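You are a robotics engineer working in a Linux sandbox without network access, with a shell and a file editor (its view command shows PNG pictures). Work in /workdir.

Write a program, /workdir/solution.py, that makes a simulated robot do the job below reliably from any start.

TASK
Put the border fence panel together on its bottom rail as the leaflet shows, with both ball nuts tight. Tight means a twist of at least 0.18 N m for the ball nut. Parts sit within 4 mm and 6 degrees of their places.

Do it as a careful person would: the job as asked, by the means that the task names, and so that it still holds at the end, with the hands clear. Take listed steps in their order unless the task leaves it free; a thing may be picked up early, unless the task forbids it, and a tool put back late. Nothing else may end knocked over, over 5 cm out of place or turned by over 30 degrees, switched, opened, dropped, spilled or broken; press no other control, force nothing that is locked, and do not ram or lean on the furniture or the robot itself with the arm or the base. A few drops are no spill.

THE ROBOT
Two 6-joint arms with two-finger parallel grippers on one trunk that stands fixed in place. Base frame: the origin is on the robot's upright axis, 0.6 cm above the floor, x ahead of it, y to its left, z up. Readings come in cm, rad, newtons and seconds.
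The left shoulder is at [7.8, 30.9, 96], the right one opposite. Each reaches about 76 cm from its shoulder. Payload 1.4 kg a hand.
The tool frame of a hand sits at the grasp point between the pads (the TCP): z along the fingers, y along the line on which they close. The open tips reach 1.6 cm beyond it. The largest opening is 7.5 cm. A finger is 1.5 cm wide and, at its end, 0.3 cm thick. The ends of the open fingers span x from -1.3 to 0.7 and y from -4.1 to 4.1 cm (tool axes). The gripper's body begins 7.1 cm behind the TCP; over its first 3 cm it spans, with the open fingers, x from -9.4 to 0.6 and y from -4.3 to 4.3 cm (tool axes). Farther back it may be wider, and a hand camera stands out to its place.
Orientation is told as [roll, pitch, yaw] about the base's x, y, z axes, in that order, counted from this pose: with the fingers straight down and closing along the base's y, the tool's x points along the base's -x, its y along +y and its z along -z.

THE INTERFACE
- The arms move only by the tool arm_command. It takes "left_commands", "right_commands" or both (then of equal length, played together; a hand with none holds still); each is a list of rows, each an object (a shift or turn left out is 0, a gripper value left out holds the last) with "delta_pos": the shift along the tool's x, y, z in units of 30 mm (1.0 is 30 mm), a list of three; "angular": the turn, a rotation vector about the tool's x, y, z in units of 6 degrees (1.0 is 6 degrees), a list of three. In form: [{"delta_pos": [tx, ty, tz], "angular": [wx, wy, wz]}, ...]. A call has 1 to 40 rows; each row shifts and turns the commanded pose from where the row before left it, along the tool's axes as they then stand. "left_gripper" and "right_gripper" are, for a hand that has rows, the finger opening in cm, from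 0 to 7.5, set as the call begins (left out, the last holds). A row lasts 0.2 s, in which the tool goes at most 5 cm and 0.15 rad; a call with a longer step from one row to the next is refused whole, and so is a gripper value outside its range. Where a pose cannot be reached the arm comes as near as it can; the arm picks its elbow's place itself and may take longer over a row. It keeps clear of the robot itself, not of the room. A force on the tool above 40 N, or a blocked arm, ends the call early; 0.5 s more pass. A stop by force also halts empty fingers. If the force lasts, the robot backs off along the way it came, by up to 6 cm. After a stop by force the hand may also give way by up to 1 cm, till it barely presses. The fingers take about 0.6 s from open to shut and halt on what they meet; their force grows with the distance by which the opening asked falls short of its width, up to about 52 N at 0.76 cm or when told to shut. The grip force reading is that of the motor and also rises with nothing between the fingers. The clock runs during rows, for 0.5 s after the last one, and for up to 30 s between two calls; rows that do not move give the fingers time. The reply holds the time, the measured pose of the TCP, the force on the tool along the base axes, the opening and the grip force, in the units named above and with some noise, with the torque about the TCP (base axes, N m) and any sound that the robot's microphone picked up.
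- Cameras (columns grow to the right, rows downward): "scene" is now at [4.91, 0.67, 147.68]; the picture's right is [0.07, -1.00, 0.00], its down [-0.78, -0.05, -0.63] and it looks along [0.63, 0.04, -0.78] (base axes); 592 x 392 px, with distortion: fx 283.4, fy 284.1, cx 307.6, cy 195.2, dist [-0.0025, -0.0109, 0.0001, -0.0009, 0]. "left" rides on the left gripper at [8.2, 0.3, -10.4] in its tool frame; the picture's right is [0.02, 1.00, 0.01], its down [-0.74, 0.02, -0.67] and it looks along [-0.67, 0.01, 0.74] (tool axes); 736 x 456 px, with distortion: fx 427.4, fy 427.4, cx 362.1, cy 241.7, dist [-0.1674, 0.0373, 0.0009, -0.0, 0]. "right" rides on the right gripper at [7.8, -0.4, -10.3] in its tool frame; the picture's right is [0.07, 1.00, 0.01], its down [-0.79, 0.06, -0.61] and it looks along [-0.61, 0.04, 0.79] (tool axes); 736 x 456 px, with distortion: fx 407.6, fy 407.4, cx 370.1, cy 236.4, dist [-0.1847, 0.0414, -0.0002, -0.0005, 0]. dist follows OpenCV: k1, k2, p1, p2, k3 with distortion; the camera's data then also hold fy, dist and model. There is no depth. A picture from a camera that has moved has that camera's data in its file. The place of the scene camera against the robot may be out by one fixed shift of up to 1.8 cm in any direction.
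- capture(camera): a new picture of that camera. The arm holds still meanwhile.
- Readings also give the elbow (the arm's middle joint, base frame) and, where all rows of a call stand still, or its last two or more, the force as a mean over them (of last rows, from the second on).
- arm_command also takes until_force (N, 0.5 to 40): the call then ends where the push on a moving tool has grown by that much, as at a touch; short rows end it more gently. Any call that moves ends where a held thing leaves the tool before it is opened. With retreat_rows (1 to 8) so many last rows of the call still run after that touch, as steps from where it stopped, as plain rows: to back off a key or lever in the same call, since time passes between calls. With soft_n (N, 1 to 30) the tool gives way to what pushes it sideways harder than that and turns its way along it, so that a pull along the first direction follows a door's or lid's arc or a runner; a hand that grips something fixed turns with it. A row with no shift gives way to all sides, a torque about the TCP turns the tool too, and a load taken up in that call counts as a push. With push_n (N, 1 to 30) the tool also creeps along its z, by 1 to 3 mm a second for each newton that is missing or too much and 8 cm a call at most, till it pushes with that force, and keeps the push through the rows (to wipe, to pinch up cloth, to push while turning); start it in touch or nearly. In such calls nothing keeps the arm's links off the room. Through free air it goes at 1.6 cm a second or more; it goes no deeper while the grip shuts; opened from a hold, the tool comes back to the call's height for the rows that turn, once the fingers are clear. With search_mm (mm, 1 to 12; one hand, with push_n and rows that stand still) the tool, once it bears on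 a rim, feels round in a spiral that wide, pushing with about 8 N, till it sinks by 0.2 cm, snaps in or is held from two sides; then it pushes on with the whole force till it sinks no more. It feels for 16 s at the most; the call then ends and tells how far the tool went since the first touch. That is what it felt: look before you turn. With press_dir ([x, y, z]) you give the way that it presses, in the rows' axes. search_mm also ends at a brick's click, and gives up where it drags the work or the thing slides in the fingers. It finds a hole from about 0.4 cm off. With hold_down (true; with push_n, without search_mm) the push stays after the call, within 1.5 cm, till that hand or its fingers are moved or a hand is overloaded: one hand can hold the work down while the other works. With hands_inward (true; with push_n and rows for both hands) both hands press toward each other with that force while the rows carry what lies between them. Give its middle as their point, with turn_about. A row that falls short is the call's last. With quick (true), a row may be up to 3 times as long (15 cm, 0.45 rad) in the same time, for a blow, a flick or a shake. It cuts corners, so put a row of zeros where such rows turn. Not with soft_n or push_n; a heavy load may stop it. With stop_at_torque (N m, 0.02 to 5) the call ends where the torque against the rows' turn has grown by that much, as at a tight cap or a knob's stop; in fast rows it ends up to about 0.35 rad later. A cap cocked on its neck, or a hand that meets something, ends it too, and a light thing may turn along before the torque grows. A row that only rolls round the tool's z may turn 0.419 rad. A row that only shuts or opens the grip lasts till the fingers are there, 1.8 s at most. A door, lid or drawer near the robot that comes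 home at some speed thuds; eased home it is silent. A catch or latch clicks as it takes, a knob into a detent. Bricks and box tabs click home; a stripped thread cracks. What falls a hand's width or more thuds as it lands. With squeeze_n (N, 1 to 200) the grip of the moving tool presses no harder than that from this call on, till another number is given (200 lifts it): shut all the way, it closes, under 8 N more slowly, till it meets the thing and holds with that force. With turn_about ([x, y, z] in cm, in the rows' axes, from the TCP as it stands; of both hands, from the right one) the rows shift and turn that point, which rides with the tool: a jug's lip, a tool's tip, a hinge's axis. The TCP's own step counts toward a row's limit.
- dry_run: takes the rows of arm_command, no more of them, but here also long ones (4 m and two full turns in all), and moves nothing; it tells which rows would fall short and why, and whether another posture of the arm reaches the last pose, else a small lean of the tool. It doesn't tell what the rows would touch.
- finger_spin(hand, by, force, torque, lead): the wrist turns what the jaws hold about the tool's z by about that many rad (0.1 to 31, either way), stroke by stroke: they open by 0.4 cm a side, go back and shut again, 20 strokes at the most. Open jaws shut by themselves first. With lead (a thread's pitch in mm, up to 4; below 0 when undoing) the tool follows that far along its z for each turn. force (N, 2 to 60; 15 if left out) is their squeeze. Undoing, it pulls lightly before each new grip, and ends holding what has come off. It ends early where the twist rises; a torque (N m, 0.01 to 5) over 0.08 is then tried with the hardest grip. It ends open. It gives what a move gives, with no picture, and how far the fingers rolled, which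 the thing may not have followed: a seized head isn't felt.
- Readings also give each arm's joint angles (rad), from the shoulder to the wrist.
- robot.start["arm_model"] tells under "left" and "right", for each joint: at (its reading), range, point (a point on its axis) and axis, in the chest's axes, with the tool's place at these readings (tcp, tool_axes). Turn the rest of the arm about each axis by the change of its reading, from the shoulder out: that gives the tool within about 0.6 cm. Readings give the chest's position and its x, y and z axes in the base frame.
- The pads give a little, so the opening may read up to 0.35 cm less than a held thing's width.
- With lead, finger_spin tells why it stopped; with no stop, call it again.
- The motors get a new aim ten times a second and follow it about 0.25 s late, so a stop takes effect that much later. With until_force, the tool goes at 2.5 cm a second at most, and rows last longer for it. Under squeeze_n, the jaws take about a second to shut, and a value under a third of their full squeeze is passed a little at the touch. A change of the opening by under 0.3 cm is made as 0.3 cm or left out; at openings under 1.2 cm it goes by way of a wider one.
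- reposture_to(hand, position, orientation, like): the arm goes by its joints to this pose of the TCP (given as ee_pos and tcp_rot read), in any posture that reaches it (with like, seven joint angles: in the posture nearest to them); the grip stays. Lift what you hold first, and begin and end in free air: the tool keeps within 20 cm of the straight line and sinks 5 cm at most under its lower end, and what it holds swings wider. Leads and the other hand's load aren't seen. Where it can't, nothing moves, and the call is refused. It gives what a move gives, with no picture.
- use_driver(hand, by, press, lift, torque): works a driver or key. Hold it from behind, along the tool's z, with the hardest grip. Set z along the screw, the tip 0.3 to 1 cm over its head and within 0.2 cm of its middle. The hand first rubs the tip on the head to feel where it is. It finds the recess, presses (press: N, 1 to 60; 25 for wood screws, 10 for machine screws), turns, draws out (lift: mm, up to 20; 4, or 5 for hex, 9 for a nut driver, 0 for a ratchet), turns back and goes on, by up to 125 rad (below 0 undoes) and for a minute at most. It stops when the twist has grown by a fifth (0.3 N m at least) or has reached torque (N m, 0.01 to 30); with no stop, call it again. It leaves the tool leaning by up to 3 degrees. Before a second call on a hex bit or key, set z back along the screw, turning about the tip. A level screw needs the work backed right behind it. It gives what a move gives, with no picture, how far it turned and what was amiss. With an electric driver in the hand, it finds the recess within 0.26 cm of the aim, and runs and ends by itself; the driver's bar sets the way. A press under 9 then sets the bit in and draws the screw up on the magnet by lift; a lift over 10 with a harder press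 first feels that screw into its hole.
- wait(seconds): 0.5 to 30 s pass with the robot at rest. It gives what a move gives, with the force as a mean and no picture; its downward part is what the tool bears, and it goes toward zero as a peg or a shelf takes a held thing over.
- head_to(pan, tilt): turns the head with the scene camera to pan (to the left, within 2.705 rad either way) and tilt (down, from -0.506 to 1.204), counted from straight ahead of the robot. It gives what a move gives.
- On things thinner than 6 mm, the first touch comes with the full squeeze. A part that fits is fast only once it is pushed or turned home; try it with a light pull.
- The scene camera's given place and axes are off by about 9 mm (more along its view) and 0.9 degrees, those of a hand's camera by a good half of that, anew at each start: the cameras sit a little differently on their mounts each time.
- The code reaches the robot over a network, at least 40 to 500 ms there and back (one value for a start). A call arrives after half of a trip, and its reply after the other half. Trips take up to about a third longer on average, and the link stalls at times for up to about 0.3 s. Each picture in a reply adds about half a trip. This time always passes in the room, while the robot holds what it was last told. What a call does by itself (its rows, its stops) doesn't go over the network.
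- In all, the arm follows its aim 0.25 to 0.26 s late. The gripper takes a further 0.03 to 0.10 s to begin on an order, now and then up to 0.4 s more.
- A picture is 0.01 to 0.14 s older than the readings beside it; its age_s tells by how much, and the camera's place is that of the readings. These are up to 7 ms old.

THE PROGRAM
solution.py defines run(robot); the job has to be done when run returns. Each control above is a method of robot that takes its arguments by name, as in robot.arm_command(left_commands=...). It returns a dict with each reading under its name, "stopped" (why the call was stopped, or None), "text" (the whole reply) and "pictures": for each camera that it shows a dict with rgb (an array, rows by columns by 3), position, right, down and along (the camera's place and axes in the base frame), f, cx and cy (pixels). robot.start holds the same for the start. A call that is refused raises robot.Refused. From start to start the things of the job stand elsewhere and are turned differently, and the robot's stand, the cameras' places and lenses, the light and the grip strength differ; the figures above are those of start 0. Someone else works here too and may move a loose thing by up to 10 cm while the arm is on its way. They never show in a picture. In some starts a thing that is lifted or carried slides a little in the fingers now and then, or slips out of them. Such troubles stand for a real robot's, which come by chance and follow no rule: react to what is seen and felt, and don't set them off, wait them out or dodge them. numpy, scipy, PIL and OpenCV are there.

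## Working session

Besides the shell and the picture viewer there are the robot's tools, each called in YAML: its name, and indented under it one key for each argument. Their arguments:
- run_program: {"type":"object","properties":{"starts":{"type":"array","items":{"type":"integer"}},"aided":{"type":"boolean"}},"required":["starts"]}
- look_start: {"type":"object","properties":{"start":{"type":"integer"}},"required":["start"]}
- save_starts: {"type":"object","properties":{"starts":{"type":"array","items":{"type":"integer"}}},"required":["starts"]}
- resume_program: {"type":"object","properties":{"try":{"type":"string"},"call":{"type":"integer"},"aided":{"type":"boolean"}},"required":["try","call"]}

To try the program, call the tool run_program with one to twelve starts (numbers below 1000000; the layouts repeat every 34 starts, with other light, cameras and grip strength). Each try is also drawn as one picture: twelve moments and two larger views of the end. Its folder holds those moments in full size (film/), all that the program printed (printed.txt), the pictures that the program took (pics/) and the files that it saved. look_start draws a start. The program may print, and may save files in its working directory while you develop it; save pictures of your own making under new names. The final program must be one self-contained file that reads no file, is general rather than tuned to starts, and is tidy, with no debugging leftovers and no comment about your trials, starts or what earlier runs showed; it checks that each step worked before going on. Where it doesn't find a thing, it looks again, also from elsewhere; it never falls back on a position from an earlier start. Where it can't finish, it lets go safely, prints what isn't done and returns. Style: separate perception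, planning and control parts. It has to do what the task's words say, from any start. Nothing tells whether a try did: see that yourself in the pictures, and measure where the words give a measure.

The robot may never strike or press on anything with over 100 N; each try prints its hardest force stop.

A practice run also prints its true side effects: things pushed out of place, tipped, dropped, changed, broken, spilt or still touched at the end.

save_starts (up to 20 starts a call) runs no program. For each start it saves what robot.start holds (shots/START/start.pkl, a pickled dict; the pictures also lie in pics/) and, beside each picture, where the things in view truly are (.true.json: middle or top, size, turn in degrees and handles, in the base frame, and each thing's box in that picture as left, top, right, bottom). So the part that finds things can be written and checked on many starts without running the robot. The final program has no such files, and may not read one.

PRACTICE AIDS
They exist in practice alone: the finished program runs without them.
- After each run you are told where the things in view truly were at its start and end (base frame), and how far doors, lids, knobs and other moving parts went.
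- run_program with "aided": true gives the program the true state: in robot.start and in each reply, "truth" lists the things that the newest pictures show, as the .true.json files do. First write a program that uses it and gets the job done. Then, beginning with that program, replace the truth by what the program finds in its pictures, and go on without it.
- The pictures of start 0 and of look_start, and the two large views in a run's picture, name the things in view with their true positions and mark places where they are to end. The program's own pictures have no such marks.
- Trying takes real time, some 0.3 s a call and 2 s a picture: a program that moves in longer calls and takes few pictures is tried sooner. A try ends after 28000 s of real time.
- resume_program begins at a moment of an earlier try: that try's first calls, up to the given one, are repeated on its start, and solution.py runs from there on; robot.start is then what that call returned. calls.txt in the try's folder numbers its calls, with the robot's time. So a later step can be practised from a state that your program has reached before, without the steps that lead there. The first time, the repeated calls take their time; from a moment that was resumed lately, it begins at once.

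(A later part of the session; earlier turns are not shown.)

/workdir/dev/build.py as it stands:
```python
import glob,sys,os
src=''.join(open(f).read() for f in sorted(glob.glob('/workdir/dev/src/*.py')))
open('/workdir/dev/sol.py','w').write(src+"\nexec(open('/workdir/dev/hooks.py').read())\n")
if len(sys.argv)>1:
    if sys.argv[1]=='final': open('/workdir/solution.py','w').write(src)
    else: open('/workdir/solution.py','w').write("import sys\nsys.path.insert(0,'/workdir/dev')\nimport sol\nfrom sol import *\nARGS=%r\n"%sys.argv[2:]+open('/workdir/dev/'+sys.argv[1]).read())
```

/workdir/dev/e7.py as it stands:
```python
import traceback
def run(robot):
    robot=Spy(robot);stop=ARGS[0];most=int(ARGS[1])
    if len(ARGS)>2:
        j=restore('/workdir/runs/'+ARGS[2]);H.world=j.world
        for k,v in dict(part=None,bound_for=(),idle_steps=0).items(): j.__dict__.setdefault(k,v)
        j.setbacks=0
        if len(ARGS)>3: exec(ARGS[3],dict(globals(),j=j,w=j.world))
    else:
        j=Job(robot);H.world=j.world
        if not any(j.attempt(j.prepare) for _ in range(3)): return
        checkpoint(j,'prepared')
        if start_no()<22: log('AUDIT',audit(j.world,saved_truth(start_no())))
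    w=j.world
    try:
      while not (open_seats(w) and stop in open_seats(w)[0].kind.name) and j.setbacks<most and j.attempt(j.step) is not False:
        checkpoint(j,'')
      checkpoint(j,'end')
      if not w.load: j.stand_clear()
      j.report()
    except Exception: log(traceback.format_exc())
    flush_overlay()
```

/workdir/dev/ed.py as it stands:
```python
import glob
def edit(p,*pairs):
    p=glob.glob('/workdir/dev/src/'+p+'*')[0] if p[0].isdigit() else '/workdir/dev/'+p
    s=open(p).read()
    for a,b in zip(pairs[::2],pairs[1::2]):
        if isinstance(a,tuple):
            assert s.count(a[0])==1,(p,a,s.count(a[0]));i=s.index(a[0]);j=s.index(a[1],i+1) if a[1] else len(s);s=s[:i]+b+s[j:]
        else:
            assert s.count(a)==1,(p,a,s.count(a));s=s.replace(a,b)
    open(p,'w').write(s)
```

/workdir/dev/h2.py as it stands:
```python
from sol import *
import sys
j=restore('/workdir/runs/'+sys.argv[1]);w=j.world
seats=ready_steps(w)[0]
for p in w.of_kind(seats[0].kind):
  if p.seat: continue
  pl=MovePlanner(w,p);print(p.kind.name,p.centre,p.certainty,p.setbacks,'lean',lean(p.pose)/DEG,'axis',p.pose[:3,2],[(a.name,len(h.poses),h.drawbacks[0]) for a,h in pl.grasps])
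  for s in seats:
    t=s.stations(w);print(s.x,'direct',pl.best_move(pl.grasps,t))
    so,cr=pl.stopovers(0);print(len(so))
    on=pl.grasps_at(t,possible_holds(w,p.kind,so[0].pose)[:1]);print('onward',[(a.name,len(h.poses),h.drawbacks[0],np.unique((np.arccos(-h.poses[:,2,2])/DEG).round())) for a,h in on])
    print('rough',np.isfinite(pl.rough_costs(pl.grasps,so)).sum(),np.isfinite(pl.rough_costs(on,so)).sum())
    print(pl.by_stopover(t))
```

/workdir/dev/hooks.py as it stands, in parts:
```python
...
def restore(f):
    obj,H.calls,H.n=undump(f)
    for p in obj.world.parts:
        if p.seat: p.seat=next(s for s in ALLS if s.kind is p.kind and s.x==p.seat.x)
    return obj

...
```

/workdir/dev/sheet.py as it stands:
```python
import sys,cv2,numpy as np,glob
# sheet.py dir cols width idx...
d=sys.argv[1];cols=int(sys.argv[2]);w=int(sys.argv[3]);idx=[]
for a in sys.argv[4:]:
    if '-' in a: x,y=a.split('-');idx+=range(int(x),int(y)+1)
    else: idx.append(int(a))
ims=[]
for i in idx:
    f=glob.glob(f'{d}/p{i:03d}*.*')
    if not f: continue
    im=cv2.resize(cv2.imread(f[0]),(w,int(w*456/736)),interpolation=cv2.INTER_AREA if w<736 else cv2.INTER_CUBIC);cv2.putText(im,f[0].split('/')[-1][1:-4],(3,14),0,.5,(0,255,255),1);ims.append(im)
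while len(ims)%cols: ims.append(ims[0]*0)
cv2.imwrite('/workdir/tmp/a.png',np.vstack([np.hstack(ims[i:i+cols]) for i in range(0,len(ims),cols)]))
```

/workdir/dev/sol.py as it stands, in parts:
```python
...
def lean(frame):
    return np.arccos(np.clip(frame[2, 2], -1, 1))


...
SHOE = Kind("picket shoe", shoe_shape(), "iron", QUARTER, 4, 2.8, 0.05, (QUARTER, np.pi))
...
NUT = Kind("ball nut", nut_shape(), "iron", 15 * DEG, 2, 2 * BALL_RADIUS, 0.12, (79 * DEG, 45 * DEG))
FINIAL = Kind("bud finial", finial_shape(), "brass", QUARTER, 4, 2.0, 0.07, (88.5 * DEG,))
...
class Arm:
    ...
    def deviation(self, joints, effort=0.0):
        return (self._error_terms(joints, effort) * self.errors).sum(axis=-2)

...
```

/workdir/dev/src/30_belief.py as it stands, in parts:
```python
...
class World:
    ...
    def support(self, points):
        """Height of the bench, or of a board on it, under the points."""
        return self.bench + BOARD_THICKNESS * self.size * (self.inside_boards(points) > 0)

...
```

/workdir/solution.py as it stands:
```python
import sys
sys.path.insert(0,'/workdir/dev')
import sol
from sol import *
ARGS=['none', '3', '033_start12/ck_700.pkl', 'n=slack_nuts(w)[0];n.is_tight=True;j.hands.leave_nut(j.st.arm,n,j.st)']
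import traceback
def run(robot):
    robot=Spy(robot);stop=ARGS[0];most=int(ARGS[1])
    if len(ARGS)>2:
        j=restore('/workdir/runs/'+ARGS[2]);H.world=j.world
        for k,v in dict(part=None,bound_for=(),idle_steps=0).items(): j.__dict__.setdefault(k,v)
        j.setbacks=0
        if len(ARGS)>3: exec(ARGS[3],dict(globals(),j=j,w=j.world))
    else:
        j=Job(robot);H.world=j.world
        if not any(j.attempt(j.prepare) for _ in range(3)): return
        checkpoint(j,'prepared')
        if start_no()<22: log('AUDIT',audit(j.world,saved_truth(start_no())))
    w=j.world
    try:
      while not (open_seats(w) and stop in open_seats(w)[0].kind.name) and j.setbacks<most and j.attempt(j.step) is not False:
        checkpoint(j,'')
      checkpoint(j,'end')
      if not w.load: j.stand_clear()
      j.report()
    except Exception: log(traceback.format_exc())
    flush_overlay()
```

View /workdir/tmp/a.png

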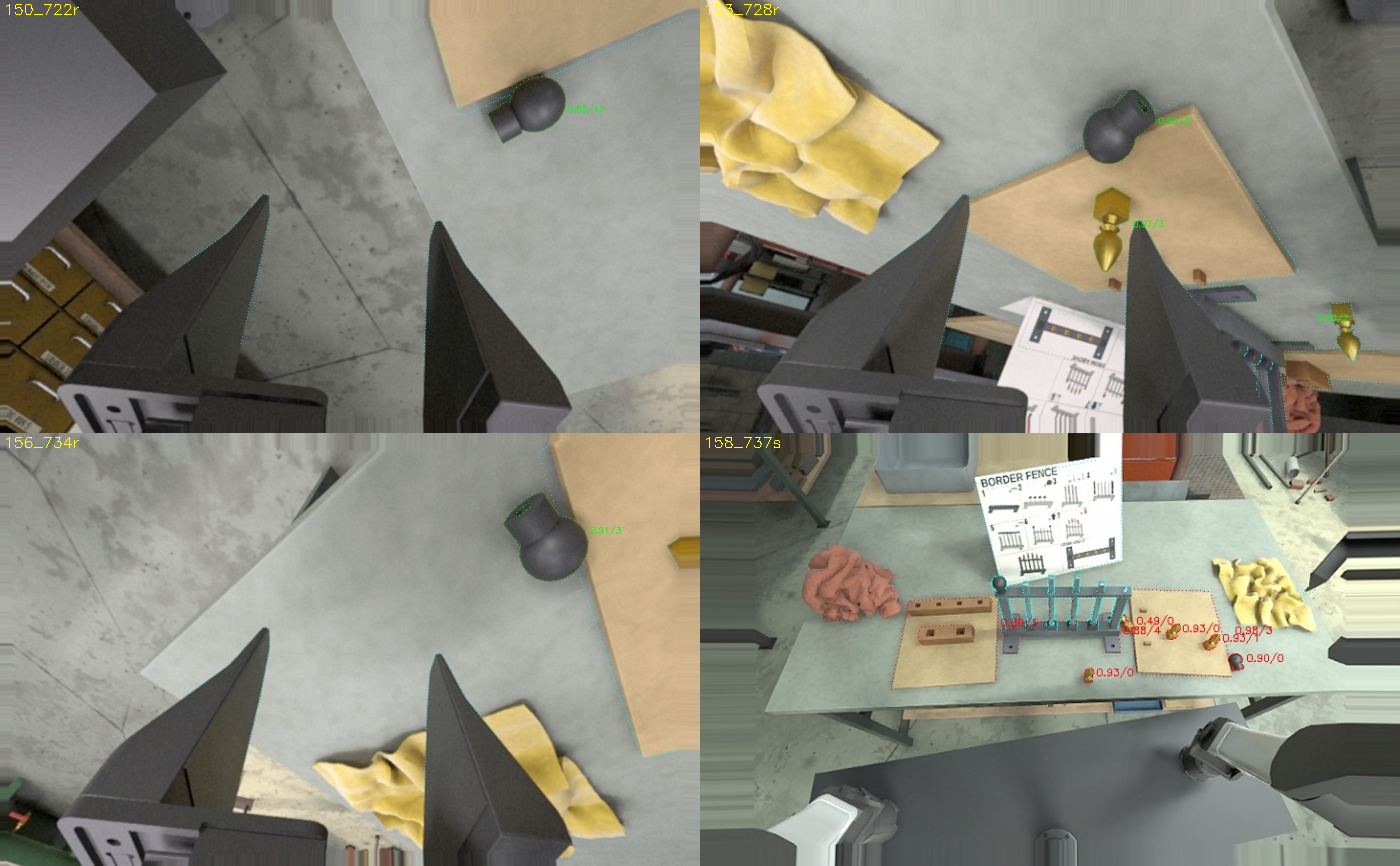

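```bash
cd /workdir/dev; python3 - <<'E'
from ed import edit
edit('52','''            height = spot[2] - (place[2, 3] if kind is SHOE and lean(place) < 0.6 else world.support(spot))
''','''            fingertips = spot + np.outer((-1, 0, 1), closing) * (kind.width / 2 + 1) * (kind in (NUT, FINIAL))
            height = spot[2] - (place[2, 3] if kind is SHOE and lean(place) < 0.6 else world.support(fingertips).max())
''')
E
python3 build.py e7.py none 3 034_start12/ck_740.pkl "j.idle_steps=0"; python3 h2.py 034_start12/ck_740.pkl | cut -c1-200 | grep -v "^  "
```

```text
ball nut [ 28.29 -56.72  75.59] 2 0 lean 80.5935754040801 axis [0.99 0.01 0.16] [('right', 76, np.float64(0.004703788052429337)), ('right', 77, np.float64(0.6047037880524293))]
14.0 direct Move(part=<sol.Part object at 0x7fcf6e4fe410>, arm=<sol.Arm object at 0x7fcf8726a0d0>, hold=array([[-0.5 , -0.  ,  0.87, -1.15],
150
onward [('right', 120, np.float64(1.504579168625639e-05), array([16., 22., 28., 34., 40.]))]
rough 21 97
Move(part=<sol.Part object at 0x7fcf6e4fe410>, arm=<sol.Arm object at 0x7fcf8726a0d0>, hold=array([[ 0.22, -0.05,  0.97, -1.3 ],
```

resume_program:
  try: "034_start12"
  call: 740
  aided: true

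```text
start 12: the program ran to its end; ended at 2061 s after 365 calls; force stops 0; side effects: none; picture: runs/035_start12/film.png
truly, at the start (base frame, cm): bottom rail middle [46.8, -10.6, 76.2], turned -99.0 degrees; picket shoe middle [37.3, -1.4, 75.2], turned 117.0 degrees; plain picket middle [60.6, 29.4, 85.3], turned 84.0 degrees; bud finial middle [31.5, -15.1, 77.4], turned 165.0 degrees; picket shoe middle [51.2, 49.5, 75.2], turned -159.0 degrees; twisted picket middle [60.0, 23.4, 86.3], turned 79.0 degrees; bud finial middle [35.2, -50.3, 78.4], turned -179.0 degrees; picket shoe middle [43.5, 14.8, 76.1], turned 156.0 degrees; twisted picket middle [59.4, 17.5, 86.3], turned -94.0 degrees; bud finial middle [40.1, -41.0, 78.4], turned 86.0 degrees; picket shoe middle [30.2, -6.0, 75.2], turned -124.0 degrees; plain picket middle [58.8, 11.6, 85.3], turned -2.0 degrees; bud finial middle [47.2, -29.5, 75.4], turned 109.0 degrees; end post middle [50.4, 25.5, 84.5], turned -97.0 degrees; end post middle [49.6, 17.3, 84.5], turned -3.0 degrees; punched top rail middle [45.5, -35.3, 77.0], turned 155.0 degrees
truly, at the end (base frame, cm): bottom rail middle [46.8, -10.6, 76.2], turned -99.0 degrees; picket shoe middle [46.4, -13.4, 78.9], turned 171.0 degrees; plain picket middle [45.5, -19.1, 85.6], turned 81.0 degrees; bud finial middle [47.3, -7.8, 99.1], turned 82.0 degrees; picket shoe middle [48.2, -2.0, 78.9], turned 171.0 degrees; twisted picket middle [47.3, -7.7, 86.6], turned 81.0 degrees; bud finial middle [45.5, -19.1, 97.1], turned 171.0 degrees; picket shoe middle [45.5, -19.1, 78.9], turned 171.0 degrees; twisted picket middle [46.4, -13.4, 86.6], turned -99.0 degrees; bud finial middle [48.2, -2.1, 97.1], turned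 82.0 degrees; picket shoe middle [47.3, -7.7, 78.9], turned -99.0 degrees; plain picket middle [48.2, -2.0, 85.6], turned -9.0 degrees; bud finial middle [46.4, -13.5, 99.1], turned 81.0 degrees; end post middle [49.1, 3.6, 84.8], turned -100.0 degrees; end post middle [44.6, -24.8, 84.8], turned -10.0 degrees; punched top rail middle [46.8, -10.6, 92.4], turned -99.0 degrees
Setback: the bud finial does not go in.
The panel is together and both ball nuts are tight.
```

```bash
cd /workdir/dev; ./L 035 "CHECK\|pic" 180
```

```text
/workdir/runs/035_start12
[741 0] MOVE ball nut right [ 28.29 -56.72  75.59] cost 0.8 hold [-1.15 -0.16  3.35] tilt 61 open 4.9 14.0
[745 1409]    settle 1 0.64 [ 0.21  0.36 -0.13] -> [-0.08 -0.12  0.  ] F [-3.3  1.7  0.8]
[747 1412]    settle 1 0.68 [-0.16 -0.02 -0.19] -> [-0.04 -0.04 -0.05] F [-0.7  1.2  1. ]
[752 1418] MOVE ball nut right [ 28.47 -56.96  79.18] cost 0.0 hold [-1.13 -0.22  3.27] tilt 61 open 4.3 14.0
[759 1434] doubt 0.03176236455635069 no truth
[764 1439]    settle 5 0.95 [-0.13  0.29 -0.08] -> [-0.07  0.05 -0.05] F [ 1.  -1.3 -2. ]
[767 1442]    depth [array([ 0.55, -0.1 ,  0.05])] [  8.97  11.99  16.24  15.44 -12.15   7.22]
[770 1449]    depth [array([ 0.33, -0.08,  0.03])] [  9.41  16.88   1.79  53.11 -23.01  10.23]
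[776 1456] doubt 0.03362583951776093 no truth
[780 1460]    settle 4 0.65 [-0.13  0.18 -0.16] -> [ 0.04  0.02 -0.04] F [ 3.5 -1.3  0.8]
[783 1463]    depth [array([ 0.11,  0.02, -0.26])] [ -0.8   14.82  15.82  -3.97 -10.64   5.18]
[788 1470] PUT ball nut (14.0, np.float64(0.7)) no truth
[797 1489]    settle 4 8.85 [-1.34  0.13 -0.01] -> [-2.07 -0.11  0.06] F [ 4.9 -0.7  1. ]
[801 1494]    settle 3 1.03 [ 0.18 -0.31  0.01] -> [ 0.12 -0.02  0.01] F [ 1.1  0.  -0.6]
[806 1511]    stroke 2.10 0.05 0.05 h 1.02 true [13.98  0.05 21.01] yaw 4 tilt 0 | believed [13.89  0.09 21.12] yaw -38.6 lean 0.3
[812 1530]    stroke 2.09 0.07 0.08 h 1.02 true [13.98  0.05 20.91] yaw 34 tilt 0 | believed [13.83  0.04 21.13] yaw -37.0 lean 0.3
[818 1549]    stroke 2.10 0.08 0.05 h 0.98 true [13.98  0.05 20.81] yaw -26 tilt 0 | believed [13.84  0.05 21.08] yaw -36.8 lean 0.1
[824 1567]    stroke 2.09 0.08 0.04 h 0.89 true [13.88  0.03 20.72] yaw 4 tilt 0 | believed [13.79  0.03 21.  ] yaw -37.0 lean 0.4
[830 1586]    stroke 2.10 0.1 0.06 h 0.82 true [13.88  0.03 20.62] yaw 34 tilt 0 | believed [13.78  0.   20.93] yaw -36.7 lean 0.5
[836 1604]    stroke 2.09 0.11 0.0 h 0.73 true [13.88  0.03 20.52] yaw -26 tilt 0 | believed [13.76  0.   20.84] yaw -36.6 lean 0.4
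[842 1623]    stroke 2.09 0.09 0.06 h 0.68 true [13.88  0.03 20.43] yaw 2 tilt 0 | believed [13.77 -0.   20.79] yaw -36.6 lean 0.4
[848 1642]    stroke 2.09 0.09 0.04 h 0.60 true [13.88  0.03 20.43] yaw 32 tilt 0 | believed [13.78  0.   20.72] yaw -36.7 lean 0.3
[854 1661]    stroke 2.09 0.1 0.07 h 0.52 true [13.88  0.03 20.33] yaw -29 tilt 0 | believed [13.77  0.   20.64] yaw -36.6 lean 0.2
[860 1680]    stroke 2.09 0.08 0.06 h 0.45 true [13.98  0.05 20.23] yaw -1 tilt 0 | believed [13.77 -0.   20.57] yaw -36.5 lean 0.4
[866 1698]    stroke 2.14 0.44 0.02 h 0.36 true [13.98  0.05 20.13] yaw 16 tilt 0 | believed [13.79  0.01 20.49] yaw -36.6 lean 0.2
[872 1712]    stroke -0.76 0.57 0.07 h 0.26 true [13.98  0.05 20.13] yaw 15 tilt 0 | believed [13.85 -0.01 20.39] yaw -36.6 lean 0.2
[876 1719] MOVE bud finial right [ 39.18 -42.02  78.19] cost 0.0 hold [0.35 0.   1.79] tilt 34 open 3.7 -8.4
[882 1732]    settle 3 1.27 [ 0.66 -0.31  0.21] -> [-0.21  0.14 -0.04] F [0.  0.6 0.7]
[887 1738]    settle 4 1.53 [ 0.09 -0.1   0.09] -> [-0.06  0.14  0.  ] F [-1.3  0.3  0.5]
[892 1743] MOVE bud finial right [ 38.92 -42.08  81.77] cost 0.0 hold [0.27 0.   1.87] tilt 35 open 3.2 -8.4
[902 1764] doubt 0.281278674911795 true [-7.97  0.61 24.51] yaw -1 tilt 0 | believed [-8.06  0.64 24.51] yaw 0.7 lean 5.9
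[908 1771]    settle 6 3.77 [-0.47  0.76 -0.22] -> [-0.32  0.19 -0.02] F [ 0.8  0.  -1.6]
[910 1773]    depth [array([0.81, 0.69, 0.14])] [11.58 24.92 49.91 -9.46 -4.02  0.47]
[913 1780]    depth [array([ 0.6 , -0.34,  0.05])] [ 12.14  24.11  65.55  11.65 -33.17   3.92]
[922 1791] doubt 0.12336288863109811 true [-8.37  0.64 24.41] yaw -4 tilt 5 | believed [-8.44  0.59 24.37] yaw -3.9 lean 7.3
[928 1798]    settle 6 2.23 [-0.49 -0.4  -0.09] -> [-0.21  0.04 -0.11] F [5.7 2.8 0.7]
[931 1801]    depth [array([ 0.14, -0.13,  0.04])] [  8.43 -18.76  32.43  -6.33 -10.6    4.72]
[934 1808]    depth [array([ 0.63, -0.22,  0.01])] [  9.05  20.86  38.16  -2.77 -24.01   2.02]
[943 1818] doubt 0.14434709541409219 true [-8.74  0.49 24.12] yaw -2 tilt 4 | believed [-9.05  0.59 23.9 ] yaw -0.4 lean 5.7
[948 1823]    settle 5 0.58 [-0.17 -0.3   0.4 ] -> [ 0.01  0.02 -0.08] F [ 0.8  0.2 -2.5]
[951 1826]    depth [array([0.46, 0.1 , 0.02])] [  5.4   30.22  32.87  -5.04 -13.84   2.7 ]
[953 1832]    depth [array([0.59, 0.66, 0.18])] [  7.85  33.34  50.63  14.74 -24.12   4.02]
[962 1842] doubt 0.06907206585485316 true [-7.99  0.7  24.32] yaw -1 tilt 1 | believed [-8.02  0.71 24.29] yaw -0.8 lean 0.5
[965 1845]    settle 3 0.56 [-0.51  0.32 -0.  ] -> [-0.02 -0.04  0.08] F [5.4 2.4 0.8]
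[967 1847]    depth [array([0.48, 0.04, 0.06])] [  2.65  25.89  39.43  -7.82 -22.32  -4.49]
[969 1853]    depth [array([0.32, 0.47, 0.11])] [  6.43  23.23  67.08  -0.73 -28.6    0.71]
[969 1853] SETBACK the bud finial does not go in
[970 1855] MOVE bud finial right [ 48.78  -2.59 100.15] cost 0.0 hold [0.41 0.01 1.78] tilt 33 open 3.2 -8.4
[981 1876] doubt 0.11594690078428006 true [-8.37  0.64 24.12] yaw 0 tilt 3 | believed [-8.38  0.68 24.12] yaw -0.1 lean 2.7
[986 1882]    settle 5 2.41 [-0.35  0.17  0.19] -> [-0.17 -0.01 -0.41] F [ 1.6  0.3 -0.7]
[989 1885]    depth [array([ 0.16, -0.21, -0.77])] [  0.78 -26.44  40.58 -27.14  -2.93  -2.78]
[995 1892] PUT bud finial (-8.4, np.float64(0.23)) true [-8.38  0.05 22.18] yaw 1 tilt 0 | believed [-8.4   0.07 22.15] yaw 0.7 lean 1.1
[996 1892] MOVE bud finial right [ 34.33 -51.3   78.14] cost 0.0 hold [0.23 0.   1.86] tilt 22 open 3.7 8.4
[1003 1908]    settle 4 1.71 [ 0.66 -0.9   0.43] -> [ 0.32 -0.25  0.16] F [-1.2  1.6  0.1]
[1009 1916]    settle 5 1.67 [ 1.09 -0.79  0.28] -> [ 0.03 -0.08  0.12] F [ 0.9 -0.8 -0.6]
[1017 1924] MOVE bud finial right [ 33.82 -50.69  82.  ] cost 0.0 hold [0.4  0.   1.81] tilt 24 open 3.2 8.4
[1021 1932] doubt 0.06913549288490195 true [ 8.41 -0.24 24.51] yaw 0 tilt 0 | believed [ 8.38 -0.22 24.55] yaw -0.0 lean 0.4
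[1023 1935]    settle 2 1.12 [ 0.24 -0.   -0.21] -> [-0.04  0.07  0.2 ] F [4.3 1.7 0.7]
[1026 1938]    depth [array([-0.13, -0.08, -0.91])] [  1.41 -14.41  11.01  -5.79  -0.51   4.94]
[1031 1944] PUT bud finial (8.4, np.float64(0.08)) true [ 8.38 -0.05 22.18] yaw 0 tilt 0 | believed [ 8.35  0.05 22.1 ] yaw -0.2 lean 0.2
[1032 1944] MOVE bud finial right [ 30.66 -15.92  77.2 ] cost 0.0 hold [ 0.31 -0.    1.85] tilt 28 open 3.7 -2.8
[1037 1954]    settle 2 0.58 [ 0.11 -0.03  0.29] -> [-0.08 -0.05 -0.08] F [ 1.8  1.  -3. ]
[1041 1959]    settle 3 0.68 [ 0.35 -0.11  0.34] -> [0.05 0.01 0.05] F [ 0.3 -0.3 -1.7]
[1046 1964] MOVE bud finial right [ 30.84 -15.76  80.63] cost 0.0 hold [0.22 0.   2.01] tilt 29 open 3.2 -2.8
[1050 1973] doubt 0.06799473773234214 true [-2.6   0.28 26.75] yaw 0 tilt 0 | believed [-2.69  0.24 26.78] yaw -0.1 lean 0.6
[1055 1979]    settle 5 1.01 [-0.19  0.21 -0.49] -> [-0.07 -0.04  0.03] F [ 0.4  0.4 -1.2]
[1058 1982]    depth [array([-0.14,  0.04, -0.78])] [  6.79 -19.24  23.6  -13.45 -12.39  12.56]
[1064 1989] PUT bud finial (-2.8, np.float64(0.22)) true [-2.77  0.05 24.12] yaw 1 tilt 0 | believed [-2.77 -0.   24.16] yaw -0.5 lean 0.2
[1065 1989] MOVE bud finial right [ 46.4  -30.42  75.21] cost 1.5 hold [-1.76  0.    1.74] tilt 68 open 3.0 2.8
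[1071 2000]    settle 3 3.04 [-0.62 -0.39  0.05] -> [-0.68  0.02  0.28] F [-2.6 -0.3 -3.1]
[1074 2004]    settle 2 0.87 [-0.13  0.07 -0.22] -> [-0.05  0.08 -0.06] F [-9.6 -0.9  1.6]
[1079 2010] MOVE bud finial right [ 46.7  -30.3   79.33] cost 0.2 hold [-1.85 -0.01  1.32] tilt 70 open 3.2 2.8
[1086 2026] doubt 0.06719540336199119 true [ 2.75  0.04 26.16] yaw 0 tilt 1 | believed [ 2.74  0.01 26.27] yaw -0.4 lean 0.5
[1086 2026]    settle 0 0.68 [0.03 0.01 0.08] -> [0.03 0.01 0.08] F [-0.22  0.03  1.16]
[1089 2029]    depth [array([-0.13,  0.  , -1.1 ])] [ -5.34   3.09  11.41 -15.41   9.59  -6.75]
[1095 2036] PUT bud finial (2.8, np.float64(0.32)) true [ 2.85  0.06 24.12] yaw 0 tilt 0 | believed [ 2.81  0.21 24.19] yaw -0.0 lean 0.3
```

View /workdir/runs/035_start12/film.png

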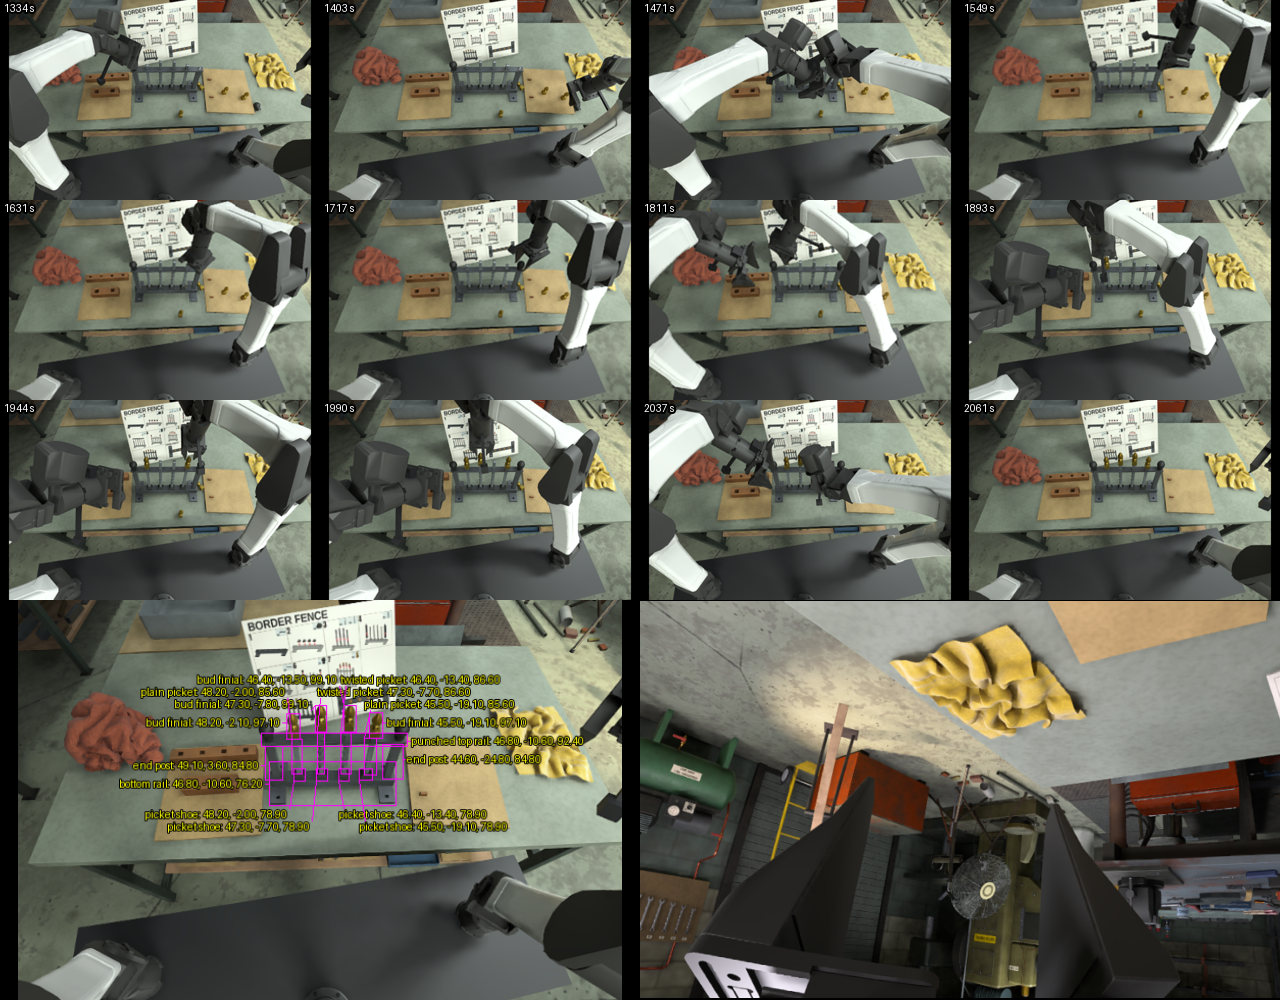

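```bash
cd /workdir/dev; awk '$1>=789 && $1<=806' ../runs/035_start12/joints.txt | cut -c1-200;  awk '$1>=893 && $1<=913' ../runs/035_start12/joints.txt | cut -c1-200
```

```text
790 1478.3 left - 7.52 0.9042 -0.4353 0.1445 1.0906 0.0055 -0.0069 0.0005 -0.0293 0.0240 0.0119 0.0085 -0.0088 1.0000 -1.0000 1.0000 1.0000 1.0000 -1.0000 1.8000 0.7000 2.2000 0.0500 -0.0300 -0.0500
791 1483.0 right - 5.2 0.0225 0.4707 -0.4920 1.4211 0.0156 1.1591 -0.0095 0.0007 0.0031 0.0641 0.0117 0.0036 -1.0000 1.0000 -1.0000 1.0000 1.0000 1.0000 -9.1000 0.8000 -5.3000 -0.0300 -0.4200 0.0600
792 1483.9 right - 5.2 0.0225 0.4697 -0.4915 1.4208 0.0156 1.1591 -0.0094 0.0017 0.0025 0.0643 0.0117 0.0036 -1.0000 1.0000 -1.0000 1.0000 1.0000 1.0000 -5.3700 0.4300 -4.0000 0.0000 -0.3900 0.0300
794 1485.7 right - 5.2 0.0191 0.5009 -0.5285 1.4194 0.0349 1.1468 -0.0093 0.0043 -0.0035 0.1026 0.0129 -0.0128 -1.0000 1.0000 -1.0000 1.0000 1.0000 -1.0000 -1.2000 -0.1000 -2.8000 -0.0300 -0.5200 -0.0
795 1486.8 right - 5.2 0.0124 0.5007 -0.5461 1.4188 0.0469 1.1330 -0.0066 -0.0300 0.0169 0.0400 0.0072 -0.0048 -1.0000 -1.0000 -1.0000 1.0000 1.0000 -1.0000 0.9000 1.0000 -2.6000 -0.0400 -0.2600 -0.02
796 1488.0 right - 5.2 0.0169 0.4957 -0.5427 1.4192 0.0470 1.1411 -0.0017 -0.0268 0.0266 0.0415 0.0072 0.0032 1.0000 -1.0000 1.0000 1.0000 1.0000 1.0000 3.0000 -0.5000 -0.1000 -0.0100 -0.3100 0.0200
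797 1489.1 right - 5.2 0.0173 0.4944 -0.5236 1.4189 0.0469 1.1409 -0.0020 -0.0221 0.0180 0.0446 0.0072 0.0025 1.0000 -1.0000 1.0000 1.0000 1.0000 1.0000 4.9000 -0.7000 1.0000 -0.0100 -0.2700 -0.0100
798 1491.7 right - 5.2 0.0315 0.4562 -0.2836 1.3178 0.0331 1.1590 -0.0060 -0.0230 0.0200 -0.0111 0.0036 -0.0045 1.0000 -1.0000 1.0000 -1.0000 -1.0000 1.0000 3.9000 -0.5000 1.6000 -0.0200 0.0200 0.0000
799 1492.6 right - 5.2 0.0251 0.4574 -0.2830 1.3174 0.0321 1.1539 -0.0128 -0.0235 0.0181 -0.0132 0.0046 -0.0128 -1.0000 -1.0000 1.0000 -1.0000 -1.0000 -1.0000 -1.0000 1.1000 0.1000 0.0200 -0.0200 -0.0
800 1493.5 right - 5.2 0.0158 0.4570 -0.2829 1.3158 0.0418 1.1482 -0.0085 -0.0219 0.0180 -0.0143 0.0107 -0.0116 -1.0000 -1.0000 1.0000 -1.0000 1.0000 -1.0000 1.1000 0.0000 -0.9000 -0.0500 0.0300 -0.04
801 1494.4 right - 5.2 0.0198 0.4573 -0.2829 1.3158 0.0441 1.1481 -0.0026 -0.0221 0.0180 -0.0154 0.0078 -0.0100 1.0000 -1.0000 1.0000 -1.0000 1.0000 -1.0000 1.1000 0.0000 -0.6000 -0.0300 0.0400 -0.010
802 1500.5 right - 5.2 0.2864 0.2743 -0.0320 1.2055 -0.0502 -1.9531 -0.0092 -0.0259 0.0181 -0.0137 0.0023 -0.0129 -1.0000 -1.0000 1.0000 -1.0000 -1.0000 -1.0000 4.2000 3.0000 1.2000 0.0400 0.0600 -0.0
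803 1502.2 right - 3.12 0.2845 0.2656 -0.0208 1.1985 -0.0500 -1.9583 -0.0073 -0.0172 0.0070 -0.0067 0.0021 -0.0077 -1.0000 -1.0000 1.0000 -1.0000 -1.0000 -1.0000 1.4500 0.9300 0.5800 0.0200 0.0000 -0.
804 1503.1 right - 3.12 0.2845 0.2654 -0.0202 1.1974 -0.0500 -1.9583 -0.0072 -0.0169 0.0064 -0.0056 0.0021 -0.0078 -1.0000 -1.0000 1.0000 -1.0000 -1.0000 -1.0000 0.3600 0.6600 0.2300 0.0400 -0.0100 -0
805 1510.2 right - 3.12 0.0328 0.2674 -0.0210 1.1956 0.0071 1.9720 -0.0004 -0.0237 0.0133 -0.0070 0.0193 0.0065 1.0000 -1.0000 1.0000 -1.0000 1.0000 1.0000 5.0000 0.0000 1.1000 -0.0500 -0.0700 0.0500
806 1511.3 right - 5.24 0.0317 0.2672 -0.0209 1.1959 0.0120 1.9758 0.0007 -0.0235 0.0132 -0.0073 0.0143 0.0027 1.0000 -1.0000 1.0000 -1.0000 1.0000 1.0000 4.6300 -0.1900 1.3300 -0.0900 0.0200 0.0500
893 1749.9 right bud_finial 2.04 0.5130 0.6164 -0.6459 1.0417 0.4518 -0.7982 0.0121 -0.0570 0.0372 -0.0163 0.0136 -0.0181 1.0000 -1.0000 -1.0000 1.0000 1.0000 -1.0000 -6.2000 -1.5000 -6.4000 0.0600 -0
894 1751.6 right bud_finial 2.04 0.5152 0.5972 -0.5257 0.9490 0.4438 -0.7909 0.0097 -0.0578 0.0483 -0.0239 0.0107 -0.0088 1.0000 -1.0000 1.0000 -1.0000 -1.0000 1.0000 8.4000 3.2000 1.9000 -0.0400 0.02
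895 1752.5 right bud_finial 2.04 0.5150 0.5981 -0.5260 0.9492 0.4439 -0.7910 0.0098 -0.0587 0.0486 -0.0241 0.0105 -0.0088 1.0000 -1.0000 1.0000 -1.0000 -1.0000 1.0000 5.5700 2.3500 1.3400 -0.0600 0.00
897 1759.4 left - 7.52 -0.3161 0.3197 -0.1936 1.4187 -0.5617 1.6351 -0.0194 -0.0040 0.0153 -0.0195 -0.0096 -0.0119 -1.0000 1.0000 -1.0000 1.0000 -1.0000 1.0000 -4.9000 2.2000 -1.4000 0.0700 -0.0200 -0
898 1760.3 left - 7.52 -0.3161 0.3192 -0.1932 1.4176 -0.5617 1.6348 -0.0194 -0.0035 0.0149 -0.0185 -0.0095 -0.0116 -1.0000 1.0000 -1.0000 1.0000 -1.0000 1.0000 -3.3900 1.2500 -1.8200 0.0200 -0.0400 0.
900 1763.3 left - 7.52 -0.2035 0.5410 -0.4514 1.0304 -0.8397 1.1920 -0.0077 -0.0040 0.0206 -0.0390 -0.0024 -0.0215 1.0000 1.0000 -1.0000 -1.0000 -1.0000 -1.0000 -7.0000 -0.9000 -2.7000 0.0700 0.0200 0
901 1764.2 left - 7.52 -0.2035 0.5405 -0.4503 1.0298 -0.8399 1.1923 -0.0077 -0.0035 0.0195 -0.0384 -0.0023 -0.0218 1.0000 1.0000 -1.0000 -1.0000 -1.0000 -1.0000 -4.9200 -0.2300 -1.7800 0.0800 0.0100 0
903 1766.1 right bud_finial 2.04 0.4837 0.5393 -0.3807 0.7960 0.5239 -0.7469 0.0018 -0.0553 0.0441 -0.0256 0.0190 -0.0047 -1.0000 -1.0000 1.0000 -1.0000 1.0000 1.0000 6.0000 2.8000 1.6000 -0.0700 -0.0
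904 1767.2 right bud_finial 2.04 0.4904 0.5221 -0.3583 0.7833 0.5219 -0.7399 0.0069 -0.0451 0.0218 -0.0073 0.0193 -0.0143 1.0000 -1.0000 1.0000 -1.0000 1.0000 1.0000 -0.2000 -1.4000 -1.6000 -0.0400 -0
905 1768.2 right bud_finial 2.04 0.4941 0.5217 -0.3557 0.7854 0.5220 -0.7396 0.0073 -0.0395 0.0191 0.0071 0.0171 -0.0146 1.0000 -1.0000 1.0000 1.0000 1.0000 1.0000 -0.9000 -0.3000 -2.3000 0.0100 -0.08
906 1769.0 right bud_finial 2.04 0.4939 0.5219 -0.3558 0.7911 0.5236 -0.7280 0.0082 -0.0398 0.0192 -0.0048 0.0155 -0.0073 1.0000 -1.0000 1.0000 1.0000 1.0000 1.0000 -2.6000 -1.5000 -2.9000 -0.0400 -0.
907 1770.2 right bud_finial 2.04 0.4936 0.5218 -0.3573 0.7945 0.5238 -0.7519 0.0103 -0.0397 0.0206 -0.0083 0.0153 -0.0214 1.0000 -1.0000 1.0000 1.0000 1.0000 -1.0000 2.9000 0.9000 -0.2000 -0.0500 0.03
908 1771.1 right bud_finial 2.04 0.4972 0.5221 -0.3581 0.7837 0.5218 -0.7441 0.0072 -0.0399 0.0214 -0.0174 0.0173 -0.0052 1.0000 -1.0000 1.0000 -1.0000 1.0000 1.0000 0.8000 0.0000 -1.6000 -0.0600 0.01
909 1773.0 right bud_finial 2.04 0.4919 0.5268 -0.3319 0.7381 0.5339 -0.7378 0.0070 0.0069 0.0542 -0.0188 0.0099 -0.0133 1.0000 1.0000 1.0000 -1.0000 1.0000 1.0000 0.9000 -0.7000 6.4000 -0.1500 0.0800
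911 1779.3 right bud_finial 2.04 0.5232 0.6236 -0.5286 0.9299 0.4235 -0.7500 0.0091 0.0058 0.0699 0.0040 -0.0200 -0.0099 1.0000 1.0000 1.0000 -1.0000 -1.0000 1.0000 1.5000 0.6000 8.0000 -0.0100 0.0800
912 1780.2 left - 7.52 -0.2035 0.5405 -0.4503 1.0298 -0.8399 1.1923 -0.0077 -0.0035 0.0195 -0.0384 -0.0023 -0.0218 1.0000 1.0000 -1.0000 -1.0000 -1.0000 -1.0000 -4.8200 0.0500 -2.0000 0.0800 0.0200 -0
```

```bash
cd /workdir/dev; grep "pic" ../runs/035_start12/log.txt | awk '{n=substr($1,2)+0; if(n>=888&&n<=935) print}' | cut -c1-220; ls ../runs/035_start12 | grep "_\(89[0-9]\|90[0-9]\|91[0-3]\)[lrs].jpg"; cat > t.py <<'E'
from sol import *
import glob
for d in sorted(glob.glob('/workdir/runs/02[2-4]*')+glob.glob('/workdir/runs/03[25]*')):
    ck=sorted(glob.glob(d+'/ck_*'),key=os.path.getmtime)
    if not ck or not os.path.exists(d+'/joints.txt'): continue
    try: w=restore(ck[-1]).world
    except Exception: continue
    L=[l.split() for l in open(d+'/joints.txt')]
    for a in w.arms.values():
        A=np.array([l[5:17] for l in L if l[2]==a.name],float);i=A[:,3].argmax()
        if A[i,3]>1.36: print(d[-11:],a.name,'max j4 %.3f lag %.3f dev %.3f roll %.2f side %.2f'%(A[i,3],A[i,9],a.deviation(A[i,:6])[3],A[i,5],A[i,4]))
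E
python3 t.py
```

```text
[892 1743] pic 187 right bo:1.00/1 fi:0.71/1 fi:0.76/4 po:0.87/2 !fi:0.70/11
[896 1752] pic 188 right fi:0.69/1 !pu:0.61/23 !tw:0.44/14
[899 1760] pic 189 left bo:0.86/1 pl:0.89/3 !fi:0.61/5 pu:0.88/2 po:1.00/1 tw:0.71/2 !nu:0.69/3
[902 1764] pic 190 left bo:0.83/3 fi:0.71/16 pu:0.90/2 nu:0.76/3
[910 1773] pic 191 left bo:0.75/0 fi:0.74/10 pu:0.93/1 !nu:0.75/20
[913 1780] pic 192 left bo:0.80/0 fi:0.91/5 pu:0.90/0 !nu:0.76/23
[916 1783] pic 193 right fi:0.80/25 pu:0.95/1 tw:0.86/1
[919 1787] pic 194 left pl:0.97/8 fi:0.83/4 pu:0.78/5 tw:0.88/2 nu:0.91/1
[922 1791] pic 195 left bo:0.85/0 pl:0.91/0 fi:0.66/2 pu:0.90/1 !tw:0.56/2 tw:0.79/0 nu:0.79/1
[931 1801] pic 196 left bo:0.86/0 pl:0.95/1 fi:0.61/7 pu:0.85/1 !tw:0.58/3 tw:0.80/0 nu:0.81/1
[934 1808] pic 197 left bo:0.83/0 fi:0.73/1 pu:0.87/1 !tw:0.62/3 !tw:0.62/4 nu:0.80/1
p187_892r.jpg
p188_896r.jpg
p189_899l.jpg
p190_902l.jpg
p191_910l.jpg
p192_913l.jpg
/022_start1 left max j4 1.429 lag 0.013 dev 0.090 roll -0.74 side -0.07
022_start19 left max j4 1.404 lag 0.007 dev -0.013 roll -1.45 side -0.16
022_start19 right max j4 1.405 lag 0.011 dev 0.006 roll 1.95 side -0.21
/022_start2 right max j4 1.388 lag 0.002 dev 0.100 roll -0.58 side -0.31
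/022_start4 left max j4 1.438 lag 0.009 dev -0.058 roll -0.78 side -0.03
/022_start4 right max j4 1.438 lag -0.001 dev -0.071 roll -0.95 side -0.28
023_start10 left max j4 1.408 lag 0.009 dev 0.015 roll -1.26 side -0.08
023_start12 right max j4 1.369 lag 0.002 dev 0.143 roll 0.90 side 0.36
/023_start8 left max j4 1.388 lag 0.003 dev -0.033 roll 1.73 side 0.01
024_start10 right max j4 1.423 lag 0.014 dev 0.011 roll 1.85 side -0.21
024_start12 left max j4 1.450 lag 0.010 dev 0.004 roll 1.38 side 0.01
024_start12 right max j4 1.421 lag -0.001 dev 0.125 roll 0.34 side 0.11
024_start16 right max j4 1.447 lag 0.004 dev 0.074 roll 1.62 side 0.41
/024_start8 left max j4 1.446 lag 0.027 dev -0.032 roll 1.56 side 0.01
/024_start8 right max j4 1.423 lag -0.004 dev 0.029 roll -1.49 side 0.31
032_start12 left max j4 1.488 lag -0.039 dev 0.002 roll -1.28 side 0.70
035_start12 left max j4 1.419 lag -0.019 dev 0.004 roll 1.64 side -0.56
035_start12 right max j4 1.421 lag 0.064 dev 0.126 roll 1.16 side 0.02
```

```bash
cd /workdir/dev; python3 sheet.py ../runs/035_start12 2 736 187 188 189 190
```

```text
(no output)
```

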